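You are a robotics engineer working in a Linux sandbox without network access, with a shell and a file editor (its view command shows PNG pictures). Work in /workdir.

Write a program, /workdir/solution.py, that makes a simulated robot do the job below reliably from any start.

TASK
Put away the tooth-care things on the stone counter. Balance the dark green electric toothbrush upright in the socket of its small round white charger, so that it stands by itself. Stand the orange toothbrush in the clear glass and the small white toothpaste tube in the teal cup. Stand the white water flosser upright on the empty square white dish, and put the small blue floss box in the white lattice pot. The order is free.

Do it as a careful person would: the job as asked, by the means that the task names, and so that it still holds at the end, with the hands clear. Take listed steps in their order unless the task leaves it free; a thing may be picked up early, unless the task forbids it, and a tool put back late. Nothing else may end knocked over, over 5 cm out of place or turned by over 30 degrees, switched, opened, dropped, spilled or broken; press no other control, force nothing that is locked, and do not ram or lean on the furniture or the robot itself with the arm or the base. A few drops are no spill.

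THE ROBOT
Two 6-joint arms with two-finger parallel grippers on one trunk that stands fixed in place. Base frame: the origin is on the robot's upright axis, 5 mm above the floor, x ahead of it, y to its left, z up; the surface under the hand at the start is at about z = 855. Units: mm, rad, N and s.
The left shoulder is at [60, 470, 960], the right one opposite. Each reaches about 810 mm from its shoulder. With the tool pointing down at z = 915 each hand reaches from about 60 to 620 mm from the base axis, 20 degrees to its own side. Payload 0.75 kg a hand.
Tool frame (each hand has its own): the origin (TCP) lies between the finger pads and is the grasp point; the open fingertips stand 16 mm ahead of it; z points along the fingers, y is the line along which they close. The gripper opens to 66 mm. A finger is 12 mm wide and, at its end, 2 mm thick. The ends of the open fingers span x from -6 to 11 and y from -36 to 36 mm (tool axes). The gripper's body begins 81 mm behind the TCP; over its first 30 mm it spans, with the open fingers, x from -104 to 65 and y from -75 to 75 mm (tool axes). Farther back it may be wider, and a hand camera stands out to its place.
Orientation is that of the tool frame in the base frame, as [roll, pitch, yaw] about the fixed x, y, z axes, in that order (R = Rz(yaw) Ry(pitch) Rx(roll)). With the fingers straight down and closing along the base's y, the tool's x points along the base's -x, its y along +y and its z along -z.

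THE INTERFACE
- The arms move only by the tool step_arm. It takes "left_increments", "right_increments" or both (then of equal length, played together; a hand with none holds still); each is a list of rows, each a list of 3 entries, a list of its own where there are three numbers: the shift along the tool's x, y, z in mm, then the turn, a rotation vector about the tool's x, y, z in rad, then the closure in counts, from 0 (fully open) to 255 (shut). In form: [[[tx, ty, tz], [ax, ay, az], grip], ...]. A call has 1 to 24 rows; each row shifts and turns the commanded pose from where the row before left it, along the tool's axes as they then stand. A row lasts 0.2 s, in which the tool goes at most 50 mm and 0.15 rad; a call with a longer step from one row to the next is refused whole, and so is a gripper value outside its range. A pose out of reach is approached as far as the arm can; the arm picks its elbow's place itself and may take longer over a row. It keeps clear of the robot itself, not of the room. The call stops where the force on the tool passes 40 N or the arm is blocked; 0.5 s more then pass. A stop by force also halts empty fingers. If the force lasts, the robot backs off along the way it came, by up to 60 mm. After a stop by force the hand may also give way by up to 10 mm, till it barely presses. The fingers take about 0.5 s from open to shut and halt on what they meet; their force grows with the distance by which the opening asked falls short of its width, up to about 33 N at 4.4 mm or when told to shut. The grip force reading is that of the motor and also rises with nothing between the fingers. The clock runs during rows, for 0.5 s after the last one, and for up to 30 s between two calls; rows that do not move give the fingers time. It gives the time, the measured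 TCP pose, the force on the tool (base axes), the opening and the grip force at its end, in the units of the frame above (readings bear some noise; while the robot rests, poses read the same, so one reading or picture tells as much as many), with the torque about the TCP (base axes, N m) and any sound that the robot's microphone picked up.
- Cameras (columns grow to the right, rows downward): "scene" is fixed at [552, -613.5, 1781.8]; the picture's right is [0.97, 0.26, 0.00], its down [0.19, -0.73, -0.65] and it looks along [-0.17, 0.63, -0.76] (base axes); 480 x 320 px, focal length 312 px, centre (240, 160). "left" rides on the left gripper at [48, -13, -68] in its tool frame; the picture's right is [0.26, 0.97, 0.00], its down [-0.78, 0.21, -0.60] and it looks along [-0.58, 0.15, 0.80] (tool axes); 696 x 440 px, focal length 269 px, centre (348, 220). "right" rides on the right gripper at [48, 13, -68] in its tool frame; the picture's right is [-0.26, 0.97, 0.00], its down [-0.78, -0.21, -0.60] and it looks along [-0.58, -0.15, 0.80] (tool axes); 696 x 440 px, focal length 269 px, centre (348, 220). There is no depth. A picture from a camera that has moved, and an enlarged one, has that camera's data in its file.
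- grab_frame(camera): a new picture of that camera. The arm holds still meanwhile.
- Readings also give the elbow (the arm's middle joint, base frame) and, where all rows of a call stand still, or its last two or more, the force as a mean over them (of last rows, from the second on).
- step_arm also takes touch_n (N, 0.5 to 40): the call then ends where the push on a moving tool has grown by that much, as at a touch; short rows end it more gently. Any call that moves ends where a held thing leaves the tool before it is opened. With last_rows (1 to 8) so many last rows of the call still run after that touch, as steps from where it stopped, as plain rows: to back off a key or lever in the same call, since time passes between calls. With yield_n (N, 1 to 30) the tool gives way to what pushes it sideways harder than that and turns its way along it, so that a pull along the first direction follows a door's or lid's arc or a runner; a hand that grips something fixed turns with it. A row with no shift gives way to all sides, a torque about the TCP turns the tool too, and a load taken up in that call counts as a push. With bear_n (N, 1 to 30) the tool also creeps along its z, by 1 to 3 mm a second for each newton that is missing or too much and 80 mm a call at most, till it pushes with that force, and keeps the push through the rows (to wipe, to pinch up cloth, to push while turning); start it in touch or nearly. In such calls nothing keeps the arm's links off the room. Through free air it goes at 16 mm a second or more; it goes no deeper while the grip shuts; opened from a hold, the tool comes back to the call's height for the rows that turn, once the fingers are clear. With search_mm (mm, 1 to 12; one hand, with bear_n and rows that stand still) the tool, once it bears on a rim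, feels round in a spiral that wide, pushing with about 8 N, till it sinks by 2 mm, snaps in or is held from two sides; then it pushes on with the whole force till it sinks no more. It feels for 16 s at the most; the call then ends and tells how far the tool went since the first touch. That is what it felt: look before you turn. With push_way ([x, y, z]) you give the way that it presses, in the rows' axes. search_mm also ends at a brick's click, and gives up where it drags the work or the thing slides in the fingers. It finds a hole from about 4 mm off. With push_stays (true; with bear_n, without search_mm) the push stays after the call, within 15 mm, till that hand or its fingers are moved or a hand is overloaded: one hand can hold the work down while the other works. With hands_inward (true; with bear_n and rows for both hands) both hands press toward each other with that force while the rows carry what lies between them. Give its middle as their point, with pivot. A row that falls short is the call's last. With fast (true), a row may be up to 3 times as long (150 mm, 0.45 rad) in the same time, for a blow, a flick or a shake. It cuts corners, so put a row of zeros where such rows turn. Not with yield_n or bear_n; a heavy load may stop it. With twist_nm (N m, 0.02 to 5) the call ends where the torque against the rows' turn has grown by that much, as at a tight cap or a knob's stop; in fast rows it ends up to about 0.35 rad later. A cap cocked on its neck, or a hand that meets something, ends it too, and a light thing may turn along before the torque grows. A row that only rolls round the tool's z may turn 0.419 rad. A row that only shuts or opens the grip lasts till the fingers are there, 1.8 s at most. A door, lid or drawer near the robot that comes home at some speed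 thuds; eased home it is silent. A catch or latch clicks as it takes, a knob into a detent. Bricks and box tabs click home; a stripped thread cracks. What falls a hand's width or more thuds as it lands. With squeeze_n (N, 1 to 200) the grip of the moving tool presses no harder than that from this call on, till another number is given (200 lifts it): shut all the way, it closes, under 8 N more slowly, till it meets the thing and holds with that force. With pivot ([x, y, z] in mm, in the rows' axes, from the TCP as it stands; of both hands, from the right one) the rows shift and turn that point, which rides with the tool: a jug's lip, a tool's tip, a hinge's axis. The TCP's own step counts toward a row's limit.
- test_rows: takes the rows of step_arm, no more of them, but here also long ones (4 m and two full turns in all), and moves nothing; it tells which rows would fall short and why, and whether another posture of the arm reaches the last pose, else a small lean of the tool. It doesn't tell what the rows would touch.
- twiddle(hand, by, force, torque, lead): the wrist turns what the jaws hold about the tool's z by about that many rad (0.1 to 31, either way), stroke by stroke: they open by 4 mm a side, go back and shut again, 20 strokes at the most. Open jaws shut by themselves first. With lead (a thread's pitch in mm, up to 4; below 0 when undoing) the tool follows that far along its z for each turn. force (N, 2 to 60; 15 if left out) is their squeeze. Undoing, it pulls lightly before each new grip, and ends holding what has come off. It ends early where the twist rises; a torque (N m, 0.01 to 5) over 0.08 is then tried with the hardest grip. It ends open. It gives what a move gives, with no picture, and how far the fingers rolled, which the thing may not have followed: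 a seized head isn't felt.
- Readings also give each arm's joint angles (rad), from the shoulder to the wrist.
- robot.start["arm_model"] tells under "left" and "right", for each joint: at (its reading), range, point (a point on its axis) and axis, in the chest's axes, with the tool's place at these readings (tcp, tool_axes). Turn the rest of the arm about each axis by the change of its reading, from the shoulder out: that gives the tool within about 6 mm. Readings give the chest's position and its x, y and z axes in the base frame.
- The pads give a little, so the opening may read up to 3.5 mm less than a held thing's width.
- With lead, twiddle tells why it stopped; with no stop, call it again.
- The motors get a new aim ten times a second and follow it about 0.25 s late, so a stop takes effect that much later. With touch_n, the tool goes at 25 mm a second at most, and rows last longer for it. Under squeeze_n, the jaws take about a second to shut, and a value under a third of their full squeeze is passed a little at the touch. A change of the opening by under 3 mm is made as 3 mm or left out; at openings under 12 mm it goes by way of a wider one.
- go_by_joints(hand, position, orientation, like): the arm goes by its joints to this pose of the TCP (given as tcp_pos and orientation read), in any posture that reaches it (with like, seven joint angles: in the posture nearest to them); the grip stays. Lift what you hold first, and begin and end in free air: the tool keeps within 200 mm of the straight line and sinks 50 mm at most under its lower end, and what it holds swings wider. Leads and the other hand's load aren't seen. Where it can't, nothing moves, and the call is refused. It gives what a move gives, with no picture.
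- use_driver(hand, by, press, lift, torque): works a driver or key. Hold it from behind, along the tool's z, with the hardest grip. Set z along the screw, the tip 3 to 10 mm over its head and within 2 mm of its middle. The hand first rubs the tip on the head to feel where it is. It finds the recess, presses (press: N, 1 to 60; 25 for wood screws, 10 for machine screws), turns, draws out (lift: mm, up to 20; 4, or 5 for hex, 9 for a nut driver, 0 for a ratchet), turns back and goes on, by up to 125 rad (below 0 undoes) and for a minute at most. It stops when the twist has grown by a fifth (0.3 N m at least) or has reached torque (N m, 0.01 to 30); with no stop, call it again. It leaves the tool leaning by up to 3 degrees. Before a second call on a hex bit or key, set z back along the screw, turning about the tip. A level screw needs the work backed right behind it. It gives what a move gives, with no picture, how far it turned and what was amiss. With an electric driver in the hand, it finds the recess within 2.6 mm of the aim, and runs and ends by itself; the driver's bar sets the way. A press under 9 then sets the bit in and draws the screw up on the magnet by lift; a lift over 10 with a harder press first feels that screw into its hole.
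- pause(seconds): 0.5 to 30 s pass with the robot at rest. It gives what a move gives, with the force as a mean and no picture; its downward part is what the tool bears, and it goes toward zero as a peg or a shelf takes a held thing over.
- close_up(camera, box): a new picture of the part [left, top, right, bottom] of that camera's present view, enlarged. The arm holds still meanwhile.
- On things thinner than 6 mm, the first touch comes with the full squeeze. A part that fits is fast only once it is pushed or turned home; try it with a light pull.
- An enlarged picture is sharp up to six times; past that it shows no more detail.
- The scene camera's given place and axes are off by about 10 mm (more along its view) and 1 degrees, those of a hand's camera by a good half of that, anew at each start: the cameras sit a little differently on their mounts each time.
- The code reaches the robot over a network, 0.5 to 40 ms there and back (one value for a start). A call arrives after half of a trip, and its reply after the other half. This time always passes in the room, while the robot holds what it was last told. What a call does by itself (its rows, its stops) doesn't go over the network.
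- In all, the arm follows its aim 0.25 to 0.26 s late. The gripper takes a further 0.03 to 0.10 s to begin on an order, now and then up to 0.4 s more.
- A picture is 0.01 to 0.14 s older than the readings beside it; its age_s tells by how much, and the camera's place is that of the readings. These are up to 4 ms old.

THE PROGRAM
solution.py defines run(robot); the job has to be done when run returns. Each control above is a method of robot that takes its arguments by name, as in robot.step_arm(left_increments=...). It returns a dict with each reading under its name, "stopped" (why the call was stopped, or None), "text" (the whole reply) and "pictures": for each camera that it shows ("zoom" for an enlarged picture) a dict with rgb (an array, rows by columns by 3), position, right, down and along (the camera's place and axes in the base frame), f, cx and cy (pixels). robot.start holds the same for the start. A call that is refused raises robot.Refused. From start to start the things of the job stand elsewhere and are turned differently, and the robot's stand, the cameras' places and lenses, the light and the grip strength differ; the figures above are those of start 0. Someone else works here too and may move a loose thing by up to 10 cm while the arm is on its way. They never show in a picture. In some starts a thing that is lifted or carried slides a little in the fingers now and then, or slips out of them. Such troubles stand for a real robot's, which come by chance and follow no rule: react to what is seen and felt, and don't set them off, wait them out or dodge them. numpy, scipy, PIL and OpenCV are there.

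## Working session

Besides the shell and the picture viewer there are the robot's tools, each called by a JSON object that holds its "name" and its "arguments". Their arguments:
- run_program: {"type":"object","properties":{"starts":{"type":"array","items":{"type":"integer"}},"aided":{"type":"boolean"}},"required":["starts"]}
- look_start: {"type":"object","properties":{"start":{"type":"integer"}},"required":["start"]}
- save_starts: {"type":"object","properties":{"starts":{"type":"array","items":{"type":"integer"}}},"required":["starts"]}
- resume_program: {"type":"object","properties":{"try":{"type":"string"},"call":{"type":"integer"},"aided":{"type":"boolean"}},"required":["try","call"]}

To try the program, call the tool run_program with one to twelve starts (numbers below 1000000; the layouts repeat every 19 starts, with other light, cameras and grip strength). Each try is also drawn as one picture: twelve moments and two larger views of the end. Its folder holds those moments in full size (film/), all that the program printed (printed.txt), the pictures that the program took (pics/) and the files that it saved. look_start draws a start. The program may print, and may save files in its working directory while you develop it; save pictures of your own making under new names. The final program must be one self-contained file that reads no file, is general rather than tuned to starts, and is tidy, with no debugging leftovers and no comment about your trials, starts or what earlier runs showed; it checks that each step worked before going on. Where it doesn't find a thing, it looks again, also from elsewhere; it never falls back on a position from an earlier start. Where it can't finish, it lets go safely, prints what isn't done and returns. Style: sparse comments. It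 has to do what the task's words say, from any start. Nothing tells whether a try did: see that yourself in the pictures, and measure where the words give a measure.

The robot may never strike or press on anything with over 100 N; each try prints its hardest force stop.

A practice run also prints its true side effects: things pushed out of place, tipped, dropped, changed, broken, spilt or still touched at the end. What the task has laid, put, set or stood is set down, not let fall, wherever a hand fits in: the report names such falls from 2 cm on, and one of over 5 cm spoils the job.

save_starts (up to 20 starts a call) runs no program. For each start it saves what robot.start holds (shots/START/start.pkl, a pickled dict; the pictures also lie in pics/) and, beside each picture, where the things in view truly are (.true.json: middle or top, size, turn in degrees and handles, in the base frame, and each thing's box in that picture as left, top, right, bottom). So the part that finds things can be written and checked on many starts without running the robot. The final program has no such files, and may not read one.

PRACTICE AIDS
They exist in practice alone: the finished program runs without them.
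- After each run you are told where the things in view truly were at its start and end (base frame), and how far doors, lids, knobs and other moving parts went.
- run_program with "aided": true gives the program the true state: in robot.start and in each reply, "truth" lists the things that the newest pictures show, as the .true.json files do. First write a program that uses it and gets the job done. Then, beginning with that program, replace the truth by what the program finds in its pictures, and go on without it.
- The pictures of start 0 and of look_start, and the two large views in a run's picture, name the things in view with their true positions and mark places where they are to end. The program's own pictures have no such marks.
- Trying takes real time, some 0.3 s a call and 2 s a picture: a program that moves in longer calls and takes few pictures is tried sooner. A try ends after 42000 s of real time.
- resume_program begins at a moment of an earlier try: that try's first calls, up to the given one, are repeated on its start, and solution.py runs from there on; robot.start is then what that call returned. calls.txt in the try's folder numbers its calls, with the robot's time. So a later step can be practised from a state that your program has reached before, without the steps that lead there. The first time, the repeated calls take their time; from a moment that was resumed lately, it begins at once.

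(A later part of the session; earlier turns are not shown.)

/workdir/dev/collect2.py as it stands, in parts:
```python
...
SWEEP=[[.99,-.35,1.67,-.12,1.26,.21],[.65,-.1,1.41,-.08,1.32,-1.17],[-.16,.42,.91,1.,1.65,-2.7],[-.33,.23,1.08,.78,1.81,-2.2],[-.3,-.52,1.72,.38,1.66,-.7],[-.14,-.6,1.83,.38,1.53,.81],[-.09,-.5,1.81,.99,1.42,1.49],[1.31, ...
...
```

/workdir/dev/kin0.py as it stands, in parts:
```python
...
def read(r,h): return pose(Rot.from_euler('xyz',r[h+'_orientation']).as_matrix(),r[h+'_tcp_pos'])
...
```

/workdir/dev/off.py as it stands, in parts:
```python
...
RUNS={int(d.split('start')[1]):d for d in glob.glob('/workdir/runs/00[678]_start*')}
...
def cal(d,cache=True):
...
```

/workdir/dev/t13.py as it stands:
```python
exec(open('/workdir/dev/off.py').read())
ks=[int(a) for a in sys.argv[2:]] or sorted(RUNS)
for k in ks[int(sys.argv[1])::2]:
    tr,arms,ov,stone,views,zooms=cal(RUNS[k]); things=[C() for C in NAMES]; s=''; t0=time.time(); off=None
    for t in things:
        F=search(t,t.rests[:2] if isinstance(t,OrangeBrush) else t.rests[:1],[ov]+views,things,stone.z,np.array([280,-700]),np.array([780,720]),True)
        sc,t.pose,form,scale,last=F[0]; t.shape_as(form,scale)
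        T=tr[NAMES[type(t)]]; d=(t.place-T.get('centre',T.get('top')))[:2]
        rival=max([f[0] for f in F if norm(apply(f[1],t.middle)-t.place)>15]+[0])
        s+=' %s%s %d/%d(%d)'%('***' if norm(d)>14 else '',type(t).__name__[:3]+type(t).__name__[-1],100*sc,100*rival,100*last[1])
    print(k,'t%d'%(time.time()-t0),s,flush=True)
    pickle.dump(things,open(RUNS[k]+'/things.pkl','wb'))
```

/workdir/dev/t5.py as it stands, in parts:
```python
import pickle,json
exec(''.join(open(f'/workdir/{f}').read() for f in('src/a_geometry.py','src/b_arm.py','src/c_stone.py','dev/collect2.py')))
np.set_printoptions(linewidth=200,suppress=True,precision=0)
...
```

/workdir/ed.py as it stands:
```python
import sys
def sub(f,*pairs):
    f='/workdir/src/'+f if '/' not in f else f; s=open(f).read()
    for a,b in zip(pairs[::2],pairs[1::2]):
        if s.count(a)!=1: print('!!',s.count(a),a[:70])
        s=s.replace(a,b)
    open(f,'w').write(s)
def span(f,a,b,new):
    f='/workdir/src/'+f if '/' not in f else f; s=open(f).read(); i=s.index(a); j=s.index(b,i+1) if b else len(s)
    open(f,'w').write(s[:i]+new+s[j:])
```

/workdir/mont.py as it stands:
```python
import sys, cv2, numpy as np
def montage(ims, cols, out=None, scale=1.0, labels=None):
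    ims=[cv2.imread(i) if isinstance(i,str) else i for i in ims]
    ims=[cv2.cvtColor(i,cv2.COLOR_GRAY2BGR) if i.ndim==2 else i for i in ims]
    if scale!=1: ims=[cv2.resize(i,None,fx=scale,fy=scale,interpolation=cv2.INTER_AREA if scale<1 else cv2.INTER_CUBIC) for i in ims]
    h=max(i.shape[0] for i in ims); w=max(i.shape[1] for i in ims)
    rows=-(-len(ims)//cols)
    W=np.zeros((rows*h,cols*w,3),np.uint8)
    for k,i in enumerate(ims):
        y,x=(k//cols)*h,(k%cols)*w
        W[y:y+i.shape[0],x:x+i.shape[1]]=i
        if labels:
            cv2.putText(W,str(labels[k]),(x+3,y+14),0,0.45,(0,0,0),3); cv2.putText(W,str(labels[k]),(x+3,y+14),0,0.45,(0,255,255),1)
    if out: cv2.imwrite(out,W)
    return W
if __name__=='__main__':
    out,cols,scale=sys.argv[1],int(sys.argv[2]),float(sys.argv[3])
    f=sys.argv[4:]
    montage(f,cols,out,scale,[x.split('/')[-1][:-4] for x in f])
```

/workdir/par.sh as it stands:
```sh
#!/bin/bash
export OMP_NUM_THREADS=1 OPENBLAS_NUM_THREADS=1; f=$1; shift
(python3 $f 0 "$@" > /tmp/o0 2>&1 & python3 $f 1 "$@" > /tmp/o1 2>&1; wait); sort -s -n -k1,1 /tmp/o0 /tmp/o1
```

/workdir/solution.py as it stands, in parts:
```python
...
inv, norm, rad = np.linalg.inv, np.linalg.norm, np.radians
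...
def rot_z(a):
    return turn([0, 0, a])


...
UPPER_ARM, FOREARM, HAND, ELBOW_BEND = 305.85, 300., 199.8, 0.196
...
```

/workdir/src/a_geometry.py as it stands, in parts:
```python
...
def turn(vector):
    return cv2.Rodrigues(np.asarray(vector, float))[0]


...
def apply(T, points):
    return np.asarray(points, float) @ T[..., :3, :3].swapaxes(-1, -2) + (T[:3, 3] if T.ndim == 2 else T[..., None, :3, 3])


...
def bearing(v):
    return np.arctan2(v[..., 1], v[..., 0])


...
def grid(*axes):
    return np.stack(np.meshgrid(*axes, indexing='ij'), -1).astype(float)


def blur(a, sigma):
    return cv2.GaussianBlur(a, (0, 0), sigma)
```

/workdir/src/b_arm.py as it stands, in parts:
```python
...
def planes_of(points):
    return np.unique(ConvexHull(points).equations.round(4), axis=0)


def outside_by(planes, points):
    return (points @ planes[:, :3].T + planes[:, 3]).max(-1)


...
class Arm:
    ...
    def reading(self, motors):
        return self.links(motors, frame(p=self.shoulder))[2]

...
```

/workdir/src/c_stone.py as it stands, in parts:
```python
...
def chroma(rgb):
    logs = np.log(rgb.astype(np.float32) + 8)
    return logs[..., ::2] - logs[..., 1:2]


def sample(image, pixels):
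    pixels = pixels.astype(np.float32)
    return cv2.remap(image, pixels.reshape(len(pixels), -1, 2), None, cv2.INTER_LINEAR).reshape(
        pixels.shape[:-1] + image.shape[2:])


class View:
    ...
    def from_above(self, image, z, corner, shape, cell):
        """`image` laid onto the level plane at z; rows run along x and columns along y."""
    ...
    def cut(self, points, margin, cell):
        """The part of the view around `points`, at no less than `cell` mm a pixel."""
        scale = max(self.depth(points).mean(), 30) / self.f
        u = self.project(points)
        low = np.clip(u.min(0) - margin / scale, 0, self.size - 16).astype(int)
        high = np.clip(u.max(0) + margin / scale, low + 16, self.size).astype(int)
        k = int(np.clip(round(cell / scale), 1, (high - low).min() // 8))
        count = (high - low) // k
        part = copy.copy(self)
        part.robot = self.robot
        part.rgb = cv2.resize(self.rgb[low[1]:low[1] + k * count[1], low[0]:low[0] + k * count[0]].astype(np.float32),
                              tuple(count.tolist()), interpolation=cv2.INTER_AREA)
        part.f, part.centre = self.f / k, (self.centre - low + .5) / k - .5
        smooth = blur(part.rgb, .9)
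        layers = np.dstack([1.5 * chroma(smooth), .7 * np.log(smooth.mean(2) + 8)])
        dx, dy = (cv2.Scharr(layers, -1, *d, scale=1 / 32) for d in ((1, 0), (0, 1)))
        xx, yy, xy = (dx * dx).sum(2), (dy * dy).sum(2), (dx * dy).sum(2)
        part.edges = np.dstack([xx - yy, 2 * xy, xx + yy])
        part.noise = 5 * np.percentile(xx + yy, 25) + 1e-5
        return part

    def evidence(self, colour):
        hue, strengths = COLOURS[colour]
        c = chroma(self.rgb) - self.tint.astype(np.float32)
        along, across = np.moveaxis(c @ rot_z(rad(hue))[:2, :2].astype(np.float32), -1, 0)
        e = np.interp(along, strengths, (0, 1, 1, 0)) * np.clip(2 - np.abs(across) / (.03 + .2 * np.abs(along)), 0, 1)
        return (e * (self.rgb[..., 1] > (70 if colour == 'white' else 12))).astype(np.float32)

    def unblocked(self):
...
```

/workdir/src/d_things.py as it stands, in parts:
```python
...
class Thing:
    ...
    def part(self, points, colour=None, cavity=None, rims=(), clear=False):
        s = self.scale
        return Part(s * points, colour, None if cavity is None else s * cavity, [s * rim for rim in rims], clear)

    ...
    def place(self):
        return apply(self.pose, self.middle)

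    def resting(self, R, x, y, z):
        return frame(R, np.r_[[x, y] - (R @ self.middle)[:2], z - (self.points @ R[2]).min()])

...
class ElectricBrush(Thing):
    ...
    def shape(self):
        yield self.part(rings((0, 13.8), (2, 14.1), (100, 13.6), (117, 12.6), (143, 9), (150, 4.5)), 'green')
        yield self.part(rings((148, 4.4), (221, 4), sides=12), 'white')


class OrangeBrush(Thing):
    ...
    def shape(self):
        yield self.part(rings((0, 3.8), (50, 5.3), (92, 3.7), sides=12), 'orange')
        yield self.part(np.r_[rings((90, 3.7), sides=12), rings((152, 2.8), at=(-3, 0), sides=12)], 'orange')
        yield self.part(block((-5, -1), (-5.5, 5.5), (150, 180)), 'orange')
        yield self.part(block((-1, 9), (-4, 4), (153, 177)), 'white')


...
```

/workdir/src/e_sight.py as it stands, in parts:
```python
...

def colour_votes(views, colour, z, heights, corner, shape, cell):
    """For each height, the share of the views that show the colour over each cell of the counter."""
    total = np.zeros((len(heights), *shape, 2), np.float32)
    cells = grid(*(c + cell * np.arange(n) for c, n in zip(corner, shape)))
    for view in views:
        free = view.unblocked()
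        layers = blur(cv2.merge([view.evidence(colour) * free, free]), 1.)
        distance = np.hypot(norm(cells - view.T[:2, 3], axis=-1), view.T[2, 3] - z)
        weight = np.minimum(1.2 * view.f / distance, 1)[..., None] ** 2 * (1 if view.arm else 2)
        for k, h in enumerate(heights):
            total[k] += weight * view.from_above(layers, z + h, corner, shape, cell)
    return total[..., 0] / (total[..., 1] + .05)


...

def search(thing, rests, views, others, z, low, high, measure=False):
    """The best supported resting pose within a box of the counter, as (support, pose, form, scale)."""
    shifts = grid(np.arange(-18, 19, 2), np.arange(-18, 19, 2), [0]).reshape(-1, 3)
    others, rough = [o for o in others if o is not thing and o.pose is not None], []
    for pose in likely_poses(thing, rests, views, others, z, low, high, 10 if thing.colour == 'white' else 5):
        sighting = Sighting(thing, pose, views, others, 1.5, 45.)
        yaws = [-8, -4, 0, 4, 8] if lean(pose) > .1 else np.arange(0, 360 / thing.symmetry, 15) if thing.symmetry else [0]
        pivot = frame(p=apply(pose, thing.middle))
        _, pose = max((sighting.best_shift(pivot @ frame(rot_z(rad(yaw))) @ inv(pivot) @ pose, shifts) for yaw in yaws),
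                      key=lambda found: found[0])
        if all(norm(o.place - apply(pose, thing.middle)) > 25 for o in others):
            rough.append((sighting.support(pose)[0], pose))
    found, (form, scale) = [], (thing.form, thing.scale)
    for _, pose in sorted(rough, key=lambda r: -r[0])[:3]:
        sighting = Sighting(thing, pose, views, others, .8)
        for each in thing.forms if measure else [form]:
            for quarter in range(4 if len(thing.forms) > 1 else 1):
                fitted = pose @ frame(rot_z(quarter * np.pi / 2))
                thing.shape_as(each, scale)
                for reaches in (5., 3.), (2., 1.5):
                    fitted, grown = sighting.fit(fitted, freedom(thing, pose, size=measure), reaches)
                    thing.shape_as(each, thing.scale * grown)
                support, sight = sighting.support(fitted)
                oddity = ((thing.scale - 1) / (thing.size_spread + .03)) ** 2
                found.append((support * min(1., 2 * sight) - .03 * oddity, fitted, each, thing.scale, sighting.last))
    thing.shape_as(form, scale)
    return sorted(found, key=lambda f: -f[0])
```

View /workdir/v/a.png

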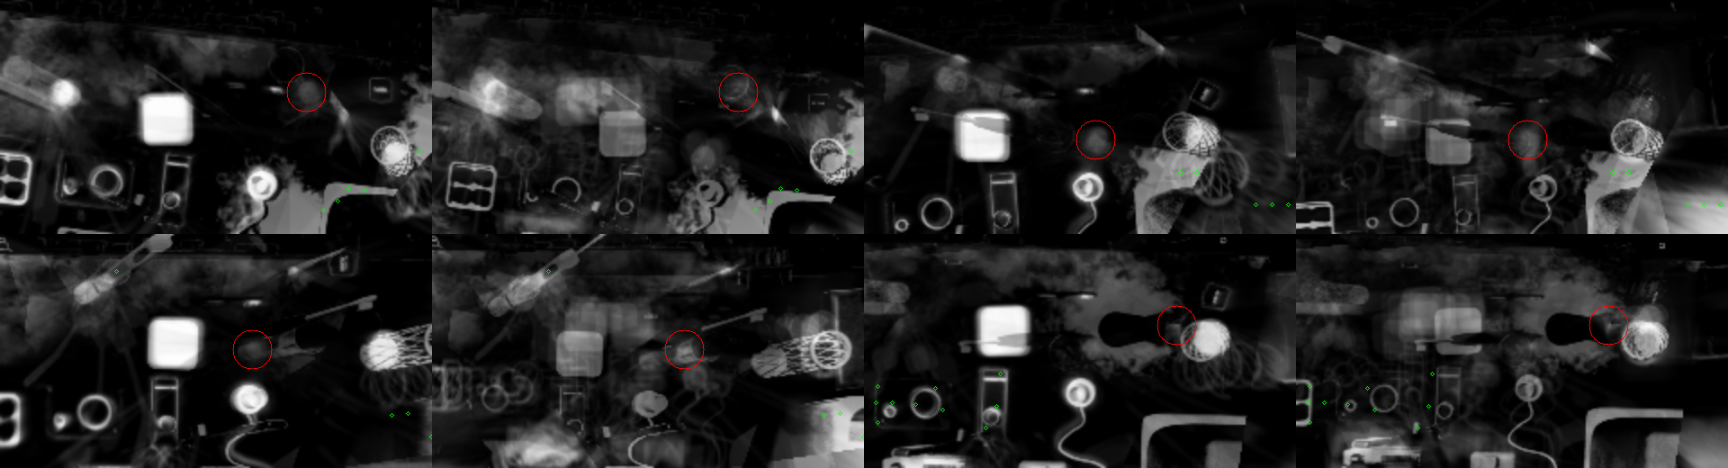

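```bash
cd /workdir && python3 - <<'E'
from ed import *
sub('c_stone.py',"""        smooth = blur(part.rgb, .9)
        layers = np.dstack([1.5 * chroma(smooth), .7 * np.log(smooth.mean(2) + 8)])
        dx, dy = (cv2.Scharr(layers, -1, *d, scale=1 / 32) for d in ((1, 0), (0, 1)))
        xx, yy, xy = (dx * dx).sum(2), (dy * dy).sum(2), (dx * dy).sum(2)
        part.edges = np.dstack([xx - yy, 2 * xy, xx + yy])
        part.noise = 5 * np.percentile(xx + yy, 25) + 1e-5
""","""        part.edges = edge_tensor(part.rgb)
        part.noise = 5 * np.percentile(part.edges[..., 2], 25) + 1e-5
""","def sample(","""def edge_tensor(rgb):
    smooth = blur(rgb.astype(np.float32), .9)
    layers = np.dstack([1.5 * chroma(smooth), .7 * np.log(smooth.mean(2) + 8)])
    dx, dy = (cv2.Scharr(layers, -1, *d, scale=1 / 32) for d in ((1, 0), (0, 1)))
    xx, yy, xy = (dx * dx).sum(2), (dy * dy).sum(2), (dx * dy).sum(2)
    return np.dstack([xx - yy, 2 * xy, xx + yy])


def sample(""")
span('e_sight.py','def colour_votes','def search','''class Area:
    """A box of the counter, cut into cells."""

    def __init__(self, z, low, high, cell):
        self.z, self.corner, self.cell = z, low, cell
        self.cells = grid(*(np.arange(a, b, cell) for a, b in zip(low, high)))
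        self.shape = self.cells.shape[:2]

    def flat(self, view, image, height):
        return view.from_above(image, self.z + height, self.corner, self.shape, self.cell)

    def sharpness(self, view):
        distance = np.hypot(norm(self.cells - view.T[:2, 3], axis=-1), view.T[2, 3] - self.z)
        return (np.minimum(1.3 * view.f / distance, 1) ** 2).astype(np.float32)


def rim_scores(thing, views, area):
    score = np.zeros(area.shape, np.float32)
    for rim in thing.parts[-1].rims:
        height, radius = rim[:, 2].max(), rim[:, 0].max()
        total, weight = np.zeros((*area.shape, 2), np.float32), np.zeros(area.shape, np.float32)
        for view in views:
            w = cv2.erode(area.flat(view, view.unblocked(), height), np.ones((7, 7))) * area.sharpness(view) ** 2
            if w.max() > .05:
                edges = edge_tensor(area.flat(view, view.rgb, height))
                total += edges[..., :2] * (w / (edges[..., 2] + 2e-4))[..., None]
                weight += w
        span = np.arange(-35, 36) * area.cell
        offsets = grid(span, span)[..., ::-1]
        ring = np.exp(-(norm(offsets, axis=-1) - radius) ** 2 / 4)
        for k, wave in enumerate((np.cos, np.sin)):
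            score += cv2.filter2D(total[..., k] / (weight + .5), -1, ring * wave(2 * bearing(offsets)) / ring.sum())
    return score, np.broadcast_to(UPRIGHT, (*area.shape, 3, 3))


def colour_scores(thing, rests, views, area):
    """How far the thing's colours stand out from their surroundings at each cell, and at which turn."""
    heights, reach = np.array([5, 14, 28, 48, 70, 95, 130, 180]), int((thing.radius + 50) / area.cell)
    votes = {}
    for colour in {part.colour for part in thing.parts} - {None}:
        total = np.zeros((len(heights), *area.shape, 2), np.float32)
        for view in views:
            free = view.unblocked()
            layers = blur(cv2.merge([view.evidence(colour) * free, free]), 1.)
            total += area.sharpness(view)[..., None] * np.array([area.flat(view, layers, h) for h in heights])
        votes[colour] = np.pad(total[..., 0] / (total[..., 1] + .05), ((0, 0), (reach, reach), (reach, reach)), 'edge')

    def mean_vote(colour, points):
        ij = (points[:, :2] / area.cell).round().astype(int) + reach
        levels = np.abs(points[:, 2:] - heights).argmin(1)
        return sum(votes[colour][k, i:, j:][:area.shape[0], :area.shape[1]] for (i, j), k in zip(ij, levels)) / len(ij)

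    cloud = np.random.default_rng(0).uniform(thing.points.min(0) - 25, thing.points.max(0) + 25, (20000, 3))
    around = cloud[np.abs(outside_by(planes_of(thing.points), cloud) - 18) < 6][:80]
    inside = {c: cloud[np.min([p.distance(cloud) for p in thing.parts if p.colour == c], 0) < 0][:40] for c in votes}
    best, turns = np.zeros(area.shape), np.zeros((*area.shape, 3, 3))
    for rest in rests:
        alike = thing.symmetry if rest is UPRIGHT else 1
        for yaw in np.arange(0, 360 / alike, 20 if rest is UPRIGHT else 8) if alike else [0]:
            T = thing.resting(rot_z(rad(yaw)) @ rest, 0, 0, 0)
            beside = apply(T, around)
            beside = beside[(beside[:, 2] > -8) & (beside[:, 2] < apply(T, thing.points)[:, 2].max() + 8)]
            score = np.prod([(mean_vote(c, apply(T, inside[c])) - (.7 if c == 'white' else 1.5) * mean_vote(c, beside)
                              ).clip(0) + .01 for c in votes], 0)
            turns[score > best] = T[:3, :3]
            best = np.maximum(best, score)
    return best, turns


def likely_poses(thing, rests, views, others, z, low, high):
    rimmed = thing.parts[-1].rims
    area = Area(z, low - thing.radius, high + thing.radius, 1.5 if rimmed else 4.)
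    score, turns = rim_scores(thing, views, area) if rimmed else colour_scores(thing, rests, views, area)
    score[((area.cells < low) | (area.cells > high)).any(-1)] = -1
    for other in others:
        room = .35 * (np.ptp(other.points[:, 1]) + np.ptp(thing.points[:, 1]))
        score[norm(area.cells - other.place[:2], axis=-1) < room] = -1
    for _ in range(12 if thing.colour == 'white' else 5):
        at = np.unravel_index(score.argmax(), score.shape)
        if score[at] > 0:
            yield thing.resting(turns[at], *area.cells[at], z)
        score[norm(area.cells - area.cells[at], axis=-1) < 30] = -1


''')
sub('e_sight.py',"z, low, high, 10 if thing.colour == 'white' else 5):","z, low, high):")
E
./par.sh dev/t13.py
```

```text
19 t52  Cupp 85/10(98) Eleh 80/12(90) Orah 83/22(86) Flox 81/52(85) Flor 71/35(78) Pott 76/8(51) Dish 94/0(99) Tube 75/1(72) Char 82/14(91) Glas 31/12(19)
20 t53  Cupp 88/8(99) Eleh 82/0(82) Orah 82/37(93) Flox 87/43(92) Flor 75/17(42) Pott 79/14(42) Dish 91/0(97) Tube 77/14(66) Char 76/14(79) Glas 44/10(37)
21 t52  Cupp 88/5(98) Eleh 79/13(85) Orah 83/29(88) Flox 83/45(90) Flor 59/18(58) Pott 81/10(48) Dish 90/0(99) Tube 73/7(56) Char 76/29(77) Glas 20/15(22)
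22 t50  Cupp 80/6(94) Eleh 76/17(98) Orah 85/59(93) Flox 77/40(91) Flor 64/0(82) Pott 84/10(69) Dish 94/0(99) Tube 74/19(86) Char 74/23(96) Glas 47/16(70)
23 t49  Cupp 87/8(97) Eleh 83/0(91) Orah 84/20(95) Flox 83/52(91) Flor 56/14(30) Pott 78/9(52) Dish 93/0(99) Tube 83/24(74) Char 79/15(91) Glas 52/14(47)
24 t49  Cupp 88/4(99) Eleh 79/0(95) Orah 80/34(84) Flox 80/50(94) Flor 74/15(66) Pott 86/14(56) Dish 94/0(99) Tube 80/14(81) Char 78/16(93) Glas 50/9(63)
25 t50  Cupp 89/9(97) Eleh 78/9(78) Orah 82/38(87) Flox 83/0(90) Flor 42/21(23) Pott 77/6(58) Dish 94/0(93) Tube 73/21(39) Char 75/16(74) Glas 24/11(24)
26 t49  Cupp 88/0(99) Eleh 77/9(90) Orah 83/56(94) Flox 74/54(88) Flor 72/28(55) Pott 85/13(56) Dish 94/0(99) Tube 77/0(49) Char 79/10(88) Glas 54/13(38)
27 t51  Cupp 89/8(91) Eleh 77/11(89) Orah 82/22(92) Flox 83/39(91) Flor 66/0(47) Pott 77/15(68) Dish 94/0(99) Tube 72/2(51) Char 73/21(76) Glas 34/13(38)
28 t50  Cupp 90/3(99) Eleh 79/0(90) Orah 82/50(71) Flox 81/50(78) Flor 72/41(65) Pott 83/17(61) Dish 93/0(99) Tube 74/17(79) Char 79/20(86) Glas 52/8(48)
29 t53  Cupp 82/15(94) Eleh 77/16(87) Orah 83/52(89) Flox 84/42(94) Flor 58/34(57) Pott 88/14(64) Dish 93/0(99) Tube 76/1(73) Char 76/14(93) Glas 50/11(56)
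30 t54  Cupp 76/25(96) Eleh 78/0(89) Orah 82/32(92) Flox 82/54(79) Flor 67/33(70) Pott 64/11(62) Dish 93/0(99) Tube 71/15(58) Char 77/9(91) Glas 47/9(36)
31 t54  Cupp 82/8(94) Eleh 84/12(93) Orah 86/36(84) Flox 85/45(93) Flor 65/27(48) Pott 86/18(60) Dish 91/0(99) Tube 79/4(81) Char 75/15(85) Glas 51/8(46)
32 t53  Cupp 80/5(90) Eleh 74/0(81) Orah 81/54(76) Flox 82/52(81) Flor 67/21(52) Pott 84/15(51) Dish 94/0(99) Tube 78/6(53) Char 77/23(79) Glas 43/20(33)
33 t54  Cupp 68/12(85) Eleh 79/9(93) Orah 82/21(83) Flox 75/51(82) Flor 69/13(75) Pott 65/8(66) Dish 93/0(99) Tube 50/20(58) Char 68/9(89) Glas 45/7(64)
34 t56  Cupp 85/8(92) Eleh 75/0(89) Orah 80/38(89) Flox 73/52(91) Flor 68/21(58) Pott 74/19(74) Dish 92/0(99) Tube 69/7(55) Char 74/18(85) Glas 47/14(54)
35 t55  Cupp 88/9(96) Eleh 79/1(87) Orah 83/32(82) Flox 73/55(84) Flor 73/12(53) Pott 76/16(62) Dish 92/0(99) Tube 79/24(64) Char 77/26(93) Glas 27/14(23)
36 t55  Cupp 90/9(97) Eleh 77/0(96) Orah 84/53(94) Flox 85/50(91) Flor 69/0(83) Pott 83/11(59) Dish 95/0(99) Tube 76/13(76) Char 78/16(91) Glas 46/9(53)
37 t55  Cupp 91/1(98) Eleh 82/0(89) Orah 84/21(95) Flox 67/43(82) Flor 69/32(52) Pott 78/14(56) Dish 93/0(98) Tube 79/14(67) Char 79/20(84) Glas 29/17(28)
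```

```bash
cd /workdir
cat > dev/t17.py <<'E'
exec(open('/workdir/dev/off.py').read())
exec([l for l in open('dev/collect2.py') if l.startswith('SWEEP')][0])
R=[]
for k in sorted(RUNS):
    tr,arms,ov,stone,views,zooms=cal(RUNS[k])
    for a in arms:
        vs=[v for v in views if v.arm is a][:8]
        for i in range(1,8):
            T=a.reading(vs[i].motors); w=T[:3,3]-HAND*T[:3,2]-a.shoulder
            R.append(np.r_[k,a.side,i,np.array(SWEEP[i])-SWEEP[i-1],1e3*(SWEEP[i]-vs[i].motors),norm(w[:2])])
R=np.array(R)
for i in range(1,8):
    r=R[R[:,2]==i]; print(i,'r%d'%r[0,-1],r[0,3:9],'mean',r[:,9:15].mean(0).round(1),'sd',r[:,9:15].std(0).round(1))
print(np.c_[R[R[:,2]==3][:,10],R[R[:,2]==4][:,10]].T.round())
E
python3 dev/t17.py
```

```text
1 r315 [-0.34  0.25 -0.26  0.04  0.06 -1.38] mean [ -2.2  11.  -13.2   0.9   2.1  -2.9] sd [ 7.2  5.3  5.3 10.   4.1  6.1]
2 r466 [-0.81  0.52 -0.5   1.08  0.33 -1.53] mean [  2.4   4.3 -11.1  -1.4   0.8  -1.3] sd [ 5.   4.9 11.   9.8  3.8  5.8]
3 r426 [-0.17 -0.19  0.17 -0.22  0.16  0.5 ] mean [  5.1 -31.    1.5 -10.6   0.9   8. ] sd [6.2 3.5 7.8 8.9 3.1 5.8]
4 r186 [ 0.03 -0.75  0.64 -0.4  -0.15  1.5 ] mean [ 22.3 -11.9   1.8 -17.6  -8.8  19.4] sd [16.2  2.8  4.3 13.1  5.1 12.3]
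5 r166 [ 0.16 -0.08  0.11  0.   -0.13  1.51] mean [ 22.1  -8.6   1.5 -14.1  -9.2  18.3] sd [18.2  2.2  3.4 14.5  5.5 13.7]
6 r195 [ 0.05  0.1  -0.02  0.61 -0.11  0.68] mean [ 17.3   9.8 -11.2  -5.  -15.2  10.5] sd [15.4  2.7  3.7 13.7 10.1  7.6]
7 r233 [ 1.4   0.14 -0.18 -1.49  0.07  0.89] mean [ -9.6   9.2 -11.2   6.   -3.1  -5.8] sd [4.1 7.5 4.8 3.9 3.6 4.2]
[[-31. -37. -31. -25. -31. -32. -41. -30. -25. -32. -33. -31. -27. -32. -33. -31. -28. -31. -31. -26. -33. -33. -31. -33. -33. -27. -35. -30. -35. -25. -27. -30. -27. -30. -37. -30. -35. -30.]
 [-10. -10. -12. -11. -10. -11. -17. -16.  -9. -10. -15.  -6. -11. -13. -10. -16.  -9. -17. -10. -12. -13. -11. -12. -11. -11. -15. -17. -11. -10. -12. -11. -14. -11. -11. -13.  -8. -18.  -8.]]
```

```bash
cd /workdir && ls -la . src dev && cat build.sh par.sh ed.py && cat src/a_geometry.py src/b_arm.py
```

```text
.:
total 76
drwxr-xr-x  9 agent agent  4096 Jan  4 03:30 .
drwxr-xr-x 22 root  root   4096 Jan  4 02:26 ..
-rwxr-xr-x  1 agent agent   192 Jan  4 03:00 build.sh
drwxr-xr-x  2 agent agent  4096 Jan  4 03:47 dev
-rw-r--r--  1 agent agent   419 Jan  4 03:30 ed.py
-rw-r--r--  1 agent agent   983 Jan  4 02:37 mont.py
-rwxr-xr-x  1 agent agent   183 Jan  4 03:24 par.sh
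drwxr-xr-x  2 agent agent  4096 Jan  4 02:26 pics
drwxr-xr-x 26 agent agent  4096 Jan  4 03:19 runs
drwxr-xr-x 22 agent agent  4096 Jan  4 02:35 shots
-rw-r--r--  1 agent agent 19512 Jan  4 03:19 solution.py
drwxr-xr-x  2 agent agent  4096 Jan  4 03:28 src
drwxr-xr-x  3 agent agent  4096 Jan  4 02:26 start0
drwxr-xr-x  2 agent agent  4096 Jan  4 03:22 v

dev:
total 112
drwxr-xr-x 2 agent agent 4096 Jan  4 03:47 .
drwxr-xr-x 9 agent agent 4096 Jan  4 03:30 ..
-rw-r--r-- 1 agent agent 2715 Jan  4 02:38 collect1.py
-rw-r--r-- 1 agent agent 2663 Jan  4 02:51 collect2.py
-rw-r--r-- 1 agent agent 2510 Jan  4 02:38 kin0.py
-rw-r--r-- 1 agent agent 2521 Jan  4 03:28 off.py
-rw-r--r-- 1 agent agent 1944 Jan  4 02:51 run2.py
-rw-r--r-- 1 agent agent 1411 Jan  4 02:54 run3.py
-rw-r--r-- 1 agent agent 2183 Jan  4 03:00 run4.py
-rw-r--r-- 1 agent agent 2842 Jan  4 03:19 run5.py
-rw-r--r-- 1 agent agent 1493 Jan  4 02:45 t1.py
-rw-r--r-- 1 agent agent  467 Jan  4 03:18 t10.py
-rw-r--r-- 1 agent agent 1450 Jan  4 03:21 t11.py
-rw-r--r-- 1 agent agent 1558 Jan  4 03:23 t12.py
-rw-r--r-- 1 agent agent  859 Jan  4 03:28 t13.py
-rw-r--r-- 1 agent agent  513 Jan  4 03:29 t14.py
-rw-r--r-- 1 agent agent 3614 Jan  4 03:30 t15.py
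-rw-r--r-- 1 agent agent  893 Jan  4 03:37 t16.py
-rw-r--r-- 1 agent agent  679 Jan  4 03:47 t17.py
-rw-r--r-- 1 agent agent 3608 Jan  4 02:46 t2.py
-rw-r--r-- 1 agent agent 1301 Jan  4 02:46 t3.py
-rw-r--r-- 1 agent agent 2351 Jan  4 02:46 t4.py
-rw-r--r-- 1 agent agent  936 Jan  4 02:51 t5.py
-rw-r--r-- 1 agent agent 1293 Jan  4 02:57 t6.py
-rw-r--r-- 1 agent agent  381 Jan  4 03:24 t7.py
-rw-r--r-- 1 agent agent 2702 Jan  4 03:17 t8.py
-rw-r--r-- 1 agent agent  842 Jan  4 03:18 t9.py
-rw-r--r-- 1 agent agent  277 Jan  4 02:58 v1.py

src:
total 56
drwxr-xr-x 2 agent agent  4096 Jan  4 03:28 .
drwxr-xr-x 9 agent agent  4096 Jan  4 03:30 ..
-rw-r--r-- 1 agent agent  2476 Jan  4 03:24 a_geometry.py
-rw-r--r-- 1 agent agent  7326 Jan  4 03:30 b_arm.py
-rw-r--r-- 1 agent agent 12163 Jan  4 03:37 c_stone.py
-rw-r--r-- 1 agent agent  5700 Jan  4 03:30 d_things.py
-rw-r--r-- 1 agent agent 13125 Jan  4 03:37 e_sight.py
#!/bin/bash
# concatenates src (+ dev extras) into solution.py
cd /workdir; cat src/*.py "$@" > solution.py; python3 -c "import ast;ast.parse(open('solution.py').read())" && wc -l solution.py
#!/bin/bash
export OMP_NUM_THREADS=1 OPENBLAS_NUM_THREADS=1; f=$1; shift
(python3 $f 0 "$@" > /tmp/o0 2>&1 & python3 $f 1 "$@" > /tmp/o1 2>&1; wait); sort -s -n -k1,1 /tmp/o0 /tmp/o1
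import sys
def sub(f,*pairs):
    f='/workdir/src/'+f if '/' not in f else f; s=open(f).read()
    for a,b in zip(pairs[::2],pairs[1::2]):
        if s.count(a)!=1: print('!!',s.count(a),a[:70])
        s=s.replace(a,b)
    open(f,'w').write(s)
def span(f,a,b,new):
    f='/workdir/src/'+f if '/' not in f else f; s=open(f).read(); i=s.index(a); j=s.index(b,i+1) if b else len(s)
    open(f,'w').write(s[:i]+new+s[j:])
"""Puts away the tooth-care things on the stone counter.

The pattern of the stone serves as a map that gives every picture's true viewpoint and calibrates both arms.
Things are found and followed by fitting their shapes to several pictures. Units: mm, rad, N.
"""
import copy
import functools
import itertools

import cv2
import numpy as np
from scipy.ndimage import map_coordinates
from scipy.optimize import least_squares
from scipy.spatial import ConvexHull
from scipy.spatial.transform import Rotation

inv, norm, rad = np.linalg.inv, np.linalg.norm, np.radians
UP = np.array([0., 0., 1.])


# ---------------------------------------------------------------- geometry

def turn(vector):
    return cv2.Rodrigues(np.asarray(vector, float))[0]


def turn_vector(R):
    return Rotation.from_matrix(R).as_rotvec()


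def about(axis, angle):
    R = np.zeros(np.shape(angle) + (3, 3))
    i, j = (axis + 1) % 3, (axis + 2) % 3
    R[..., axis, axis] = 1
    R[..., i, i] = R[..., j, j] = np.cos(angle)
    R[..., j, i] = np.sin(angle)
    R[..., i, j] = -R[..., j, i]
    return R


rot_x, rot_y, rot_z = (functools.partial(about, axis) for axis in range(3))


def frame(R=np.eye(3), p=(0, 0, 0)):
    T = np.zeros(np.broadcast_shapes(R.shape[:-2], np.shape(p)[:-1]) + (4, 4))
    T[..., :3, :3], T[..., :3, 3], T[..., 3, 3] = R, p, 1
    return T


def shifted(T, by):
    return frame(p=by) @ T


def nudged(T, step):
    return T @ frame(turn(step[:3]), step[3:6])


def apply(T, points):
    return np.asarray(points, float) @ T[..., :3, :3].swapaxes(-1, -2) + (T[:3, 3] if T.ndim == 2 else T[..., None, :3, 3])


def unit(v):
    return v / (norm(v, axis=-1, keepdims=True) + 1e-12)


def apart(A, B):
    return norm(A[:3, 3] - B[:3, 3]), np.arccos(np.clip(((A[:3, :3] * B[:3, :3]).sum() - 1) / 2, -1, 1))


def between(A, B, mm, angle):
    distance, swing = apart(A, B)
    n = int(max(distance / mm, swing / angle)) + 1
    w = turn_vector(A[:3, :3].T @ B[:3, :3])
    return [frame(A[:3, :3] @ turn(w * s), A[:3, 3] * (1 - s) + B[:3, 3] * s) for s in np.arange(1, n + 1) / n]


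def pointing(yaw, pitch, roll=0.):
    return rot_z(yaw) @ rot_y(np.pi / 2 + pitch) @ rot_z(roll)


def bearing(v):
    return np.arctan2(v[..., 1], v[..., 0])


def lean(T):
    return np.arccos(np.clip(T[..., 2, 2], -1, 1))


def grid(*axes):
    return np.stack(np.meshgrid(*axes, indexing='ij'), -1).astype(float)


def blur(a, sigma):
    return cv2.GaussianBlur(a, (0, 0), sigma)


# ---------------------------------------------------------------- convex parts

def rings(*levels, at=(0, 0), sides=24):
    """Level ellipses, each given as (z, radius) or (z, x radius, y radius)."""
    a = np.linspace(0, 2 * np.pi, sides, endpoint=False)
    return np.concatenate([np.c_[at[0] + r[0] * np.cos(a), at[1] + r[-1] * np.sin(a), np.full(sides, z)]
                           for z, *r in levels])


def block(xs, ys, zs, rounding=0.):
    corners = np.array(list(itertools.product(*[(a + rounding, b - rounding) for a, b in (xs, ys, zs)])))
    return swollen(corners, rounding) if rounding else corners


def swollen(points, radius):
    ball = unit(np.array([d for d in itertools.product((-1., 0, 1), repeat=3) if any(d)]))
    return (np.asarray(points, float)[:, None] + radius * ball).reshape(-1, 3)


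def planes_of(points):
    return np.unique(ConvexHull(points).equations.round(4), axis=0)


def outside_by(planes, points):
    return (points @ planes[:, :3].T + planes[:, 3]).max(-1)


def stretch_inside(planes, starts, end):
    """For each line from a start to `end`, the fractions at which it enters and leaves a convex body."""
    height = starts @ planes[:, :3].T + planes[:, 3]
    rate = (end - starts) @ planes[:, :3].T + 1e-9
    t = -height / rate
    return np.where(rate < 0, t, 0).max(1).clip(0), np.where(rate > 0, t, 1).min(1).clip(max=1)


class Part:
    def __init__(self, points, colour=None, cavity=None, rims=(), clear=False):
        self.points, self.colour, self.rims, self.clear = points, colour, rims, clear
        self.planes = planes_of(points)
        self.cavity = None if cavity is None else planes_of(cavity)
        self.middle = (points.min(0) + points.max(0)) / 2
        self.radius = norm(points - self.middle, axis=1).max()

    def distance(self, points):
        d = outside_by(self.planes, points)
        return d if self.cavity is None else np.maximum(d, -outside_by(self.cavity, points))

    def hides(self, points, eye):
        rays = unit(points - eye)
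        if self.clear or norm(np.cross(rays, self.middle - eye), axis=1).min() > self.radius:
            return np.zeros(len(points), bool)
        a, b = stretch_inside(self.planes + [0, 0, 0, .4], points, eye)
        if self.cavity is None:
            return b > a
        c, d = stretch_inside(self.cavity - [0, 0, 0, .4], points, eye)
        return (b > a) & ((c > a) | (d < b))


# ---------------------------------------------------------------- arm model

UPPER_ARM, FOREARM, HAND, ELBOW_BEND = 305.85, 300., 199.8, 0.196
FULL_OPENING = 66.
FINGER = [(16, 1, 9, 0, 1.5), (0, -6, 13, 0, 8), (-20, -15, 19, 2, 17), (-40, -24, 25, 4, 25),
          (-57, -28, 30, 5, 27), (-75, -21, 22, 5, 27)]
HAND_BLOCKS = [((-22, 28), (-76, 76), (-103, -72)), ((-38, 35), (-32, 32), (-215, -95)),
               ((-105, -52), (-23, 23), (-128, -81)), ((-70, -30), (-20, 20), (-125, -100))]


def finger(side):
    return np.array([[x, side * y, z] for z, x0, x1, y0, y1 in FINGER for x in (x0, x1) for y in (y0, y1)], float)


FINGER_PARTS = {side: Part(swollen(finger(side), 1.5)) for side in (-1, 1)}
HAND_PARTS = [Part(block(*extent)) for extent in HAND_BLOCKS]
LINK_PART = Part(rings((-35, 36), (335, 36), sides=8))


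class Arm:
    """Kinematics in true joint angles; the motors read these less `offset`."""
    SPREAD = np.r_[rad([1., 1, 1, 3, 3, 3]), rad([.4] * 3), 6, 6, 15, .003, .008, 1e-4, 2, 2, 2]

    def __init__(self, name, start):
        self.name = name
        self.side = 1 if name == 'left' else -1
        model = start['arm_model'][name]
        self.shoulder = np.add(model['point'][1], start['chest position'])
        self.low, self.high = np.delete(model['range'], 2, 0).T
        self.errors = np.zeros(18)  # joint offsets, camera mount, base
        self.doubt = np.diag(self.SPREAD ** 2)
        self.update(start)
        self.mount = inv(self.reading(self.motors)) @ camera_frame(start['pictures'][name])
        self.aim = self.motors.copy()
        self.closure = 0
        self.load = None

    def update(self, reply):
        T = frame(Rotation.from_euler('xyz', reply[self.name + '_orientation']).as_matrix(),
                  reply[self.name + '_tcp_pos'])
        angles = np.delete(reply[self.name + '_joint angles'], 2)

        def misfit(q):
            D = inv(T) @ self.reading(q)
            return np.r_[D[:3, 3] / .1, D[[2, 0, 1], [1, 2, 0]] / 4e-4, (q - angles) / 1e-3]
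        self.motors = least_squares(misfit, angles, method='lm').x
        self.opening = reply[self.name + '_grip_width']
        self.force = np.array(reply[self.name + '_ft_force'])

    @property
    def offset(self):
        return self.errors[:6]

    @property
    def q(self):
        return self.motors + self.offset

    @property
    def pose(self):
        return self.tool(self.q)

    def base(self, errors=None):
        return nudged(frame(p=self.shoulder), (self.errors if errors is None else errors)[12:])

    def links(self, q, base):
        """Frames of the upper arm, the forearm and the tool, for one posture or many."""
        a, b, c, d, e, f = np.moveaxis(q, -1, 0)
        waist = base @ frame(rot_z(-self.side * a))
        upper = waist @ frame(rot_y(b + ELBOW_BEND))
        fore = upper @ frame(rot_y(c - ELBOW_BEND), UPPER_ARM * UP)
        wrist = fore @ frame(rot_z(-self.side * d) @ rot_y(e) @ rot_z(-self.side * f), FOREARM * UP)
        return upper, fore, wrist @ frame(p=HAND * UP)

    def tool(self, q):
        return self.links(q, self.base())[2]

    def reading(self, motors):
        return self.links(motors, frame(p=self.shoulder))[2]

    def camera(self, motors, errors):
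        return nudged(self.links(motors + errors[:6], self.base(errors))[2] @ self.mount, errors[6:12])

    def posture(self, T):
        """The joint angles for one tool pose or many, and how far they keep from the limits (rad)."""
        T = inv(self.base()) @ T
        w = T[..., :3, 3] - T[..., :3, 2] * HAND
        c = ((w * w).sum(-1) - UPPER_ARM ** 2 - FOREARM ** 2) / (2 * UPPER_ARM * FOREARM)
        bend = np.arccos(np.clip(c, -1, 1))
        lift = (np.arctan2(norm(w[..., :2], axis=-1), w[..., 2])
                - np.arctan2(FOREARM * np.sin(bend), UPPER_ARM + FOREARM * np.cos(bend)))
        M = rot_y(-lift - bend) @ rot_z(-bearing(w)) @ T[..., :3, :3]
        q = np.stack([-self.side * bearing(w), lift - ELBOW_BEND, bend + ELBOW_BEND, -self.side * bearing(M[..., 2]),
                      np.arccos(np.clip(M[..., 2, 2], -1, 1)), -self.side * np.arctan2(M[..., 2, 1], -M[..., 2, 0])], -1)
        spare = (np.minimum(q - self.low, self.high - q) - np.abs(self.offset)).min(-1) - .04
        return q, np.minimum(spare, np.minimum(bend, q[..., 4]) - .18)

    def looking(self, place, target, roll=0.):
        """The tool pose at `place` that has `target` in the free part of the hand camera's view."""
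        d = unit(target - place)
        return frame(pointing(bearing(d), -np.arcsin(d[..., 2]), roll) @ rot_y(rad(10)), place)

    def solids(self):
        upper, fore, tool = self.links(self.q, self.base())
        return ([(LINK_PART, upper), (LINK_PART, fore)] + [(part, tool) for part in HAND_PARTS]
                + [(part, tool @ frame(p=[0, side * self.opening / 2, 0])) for side, part in FINGER_PARTS.items()])
```

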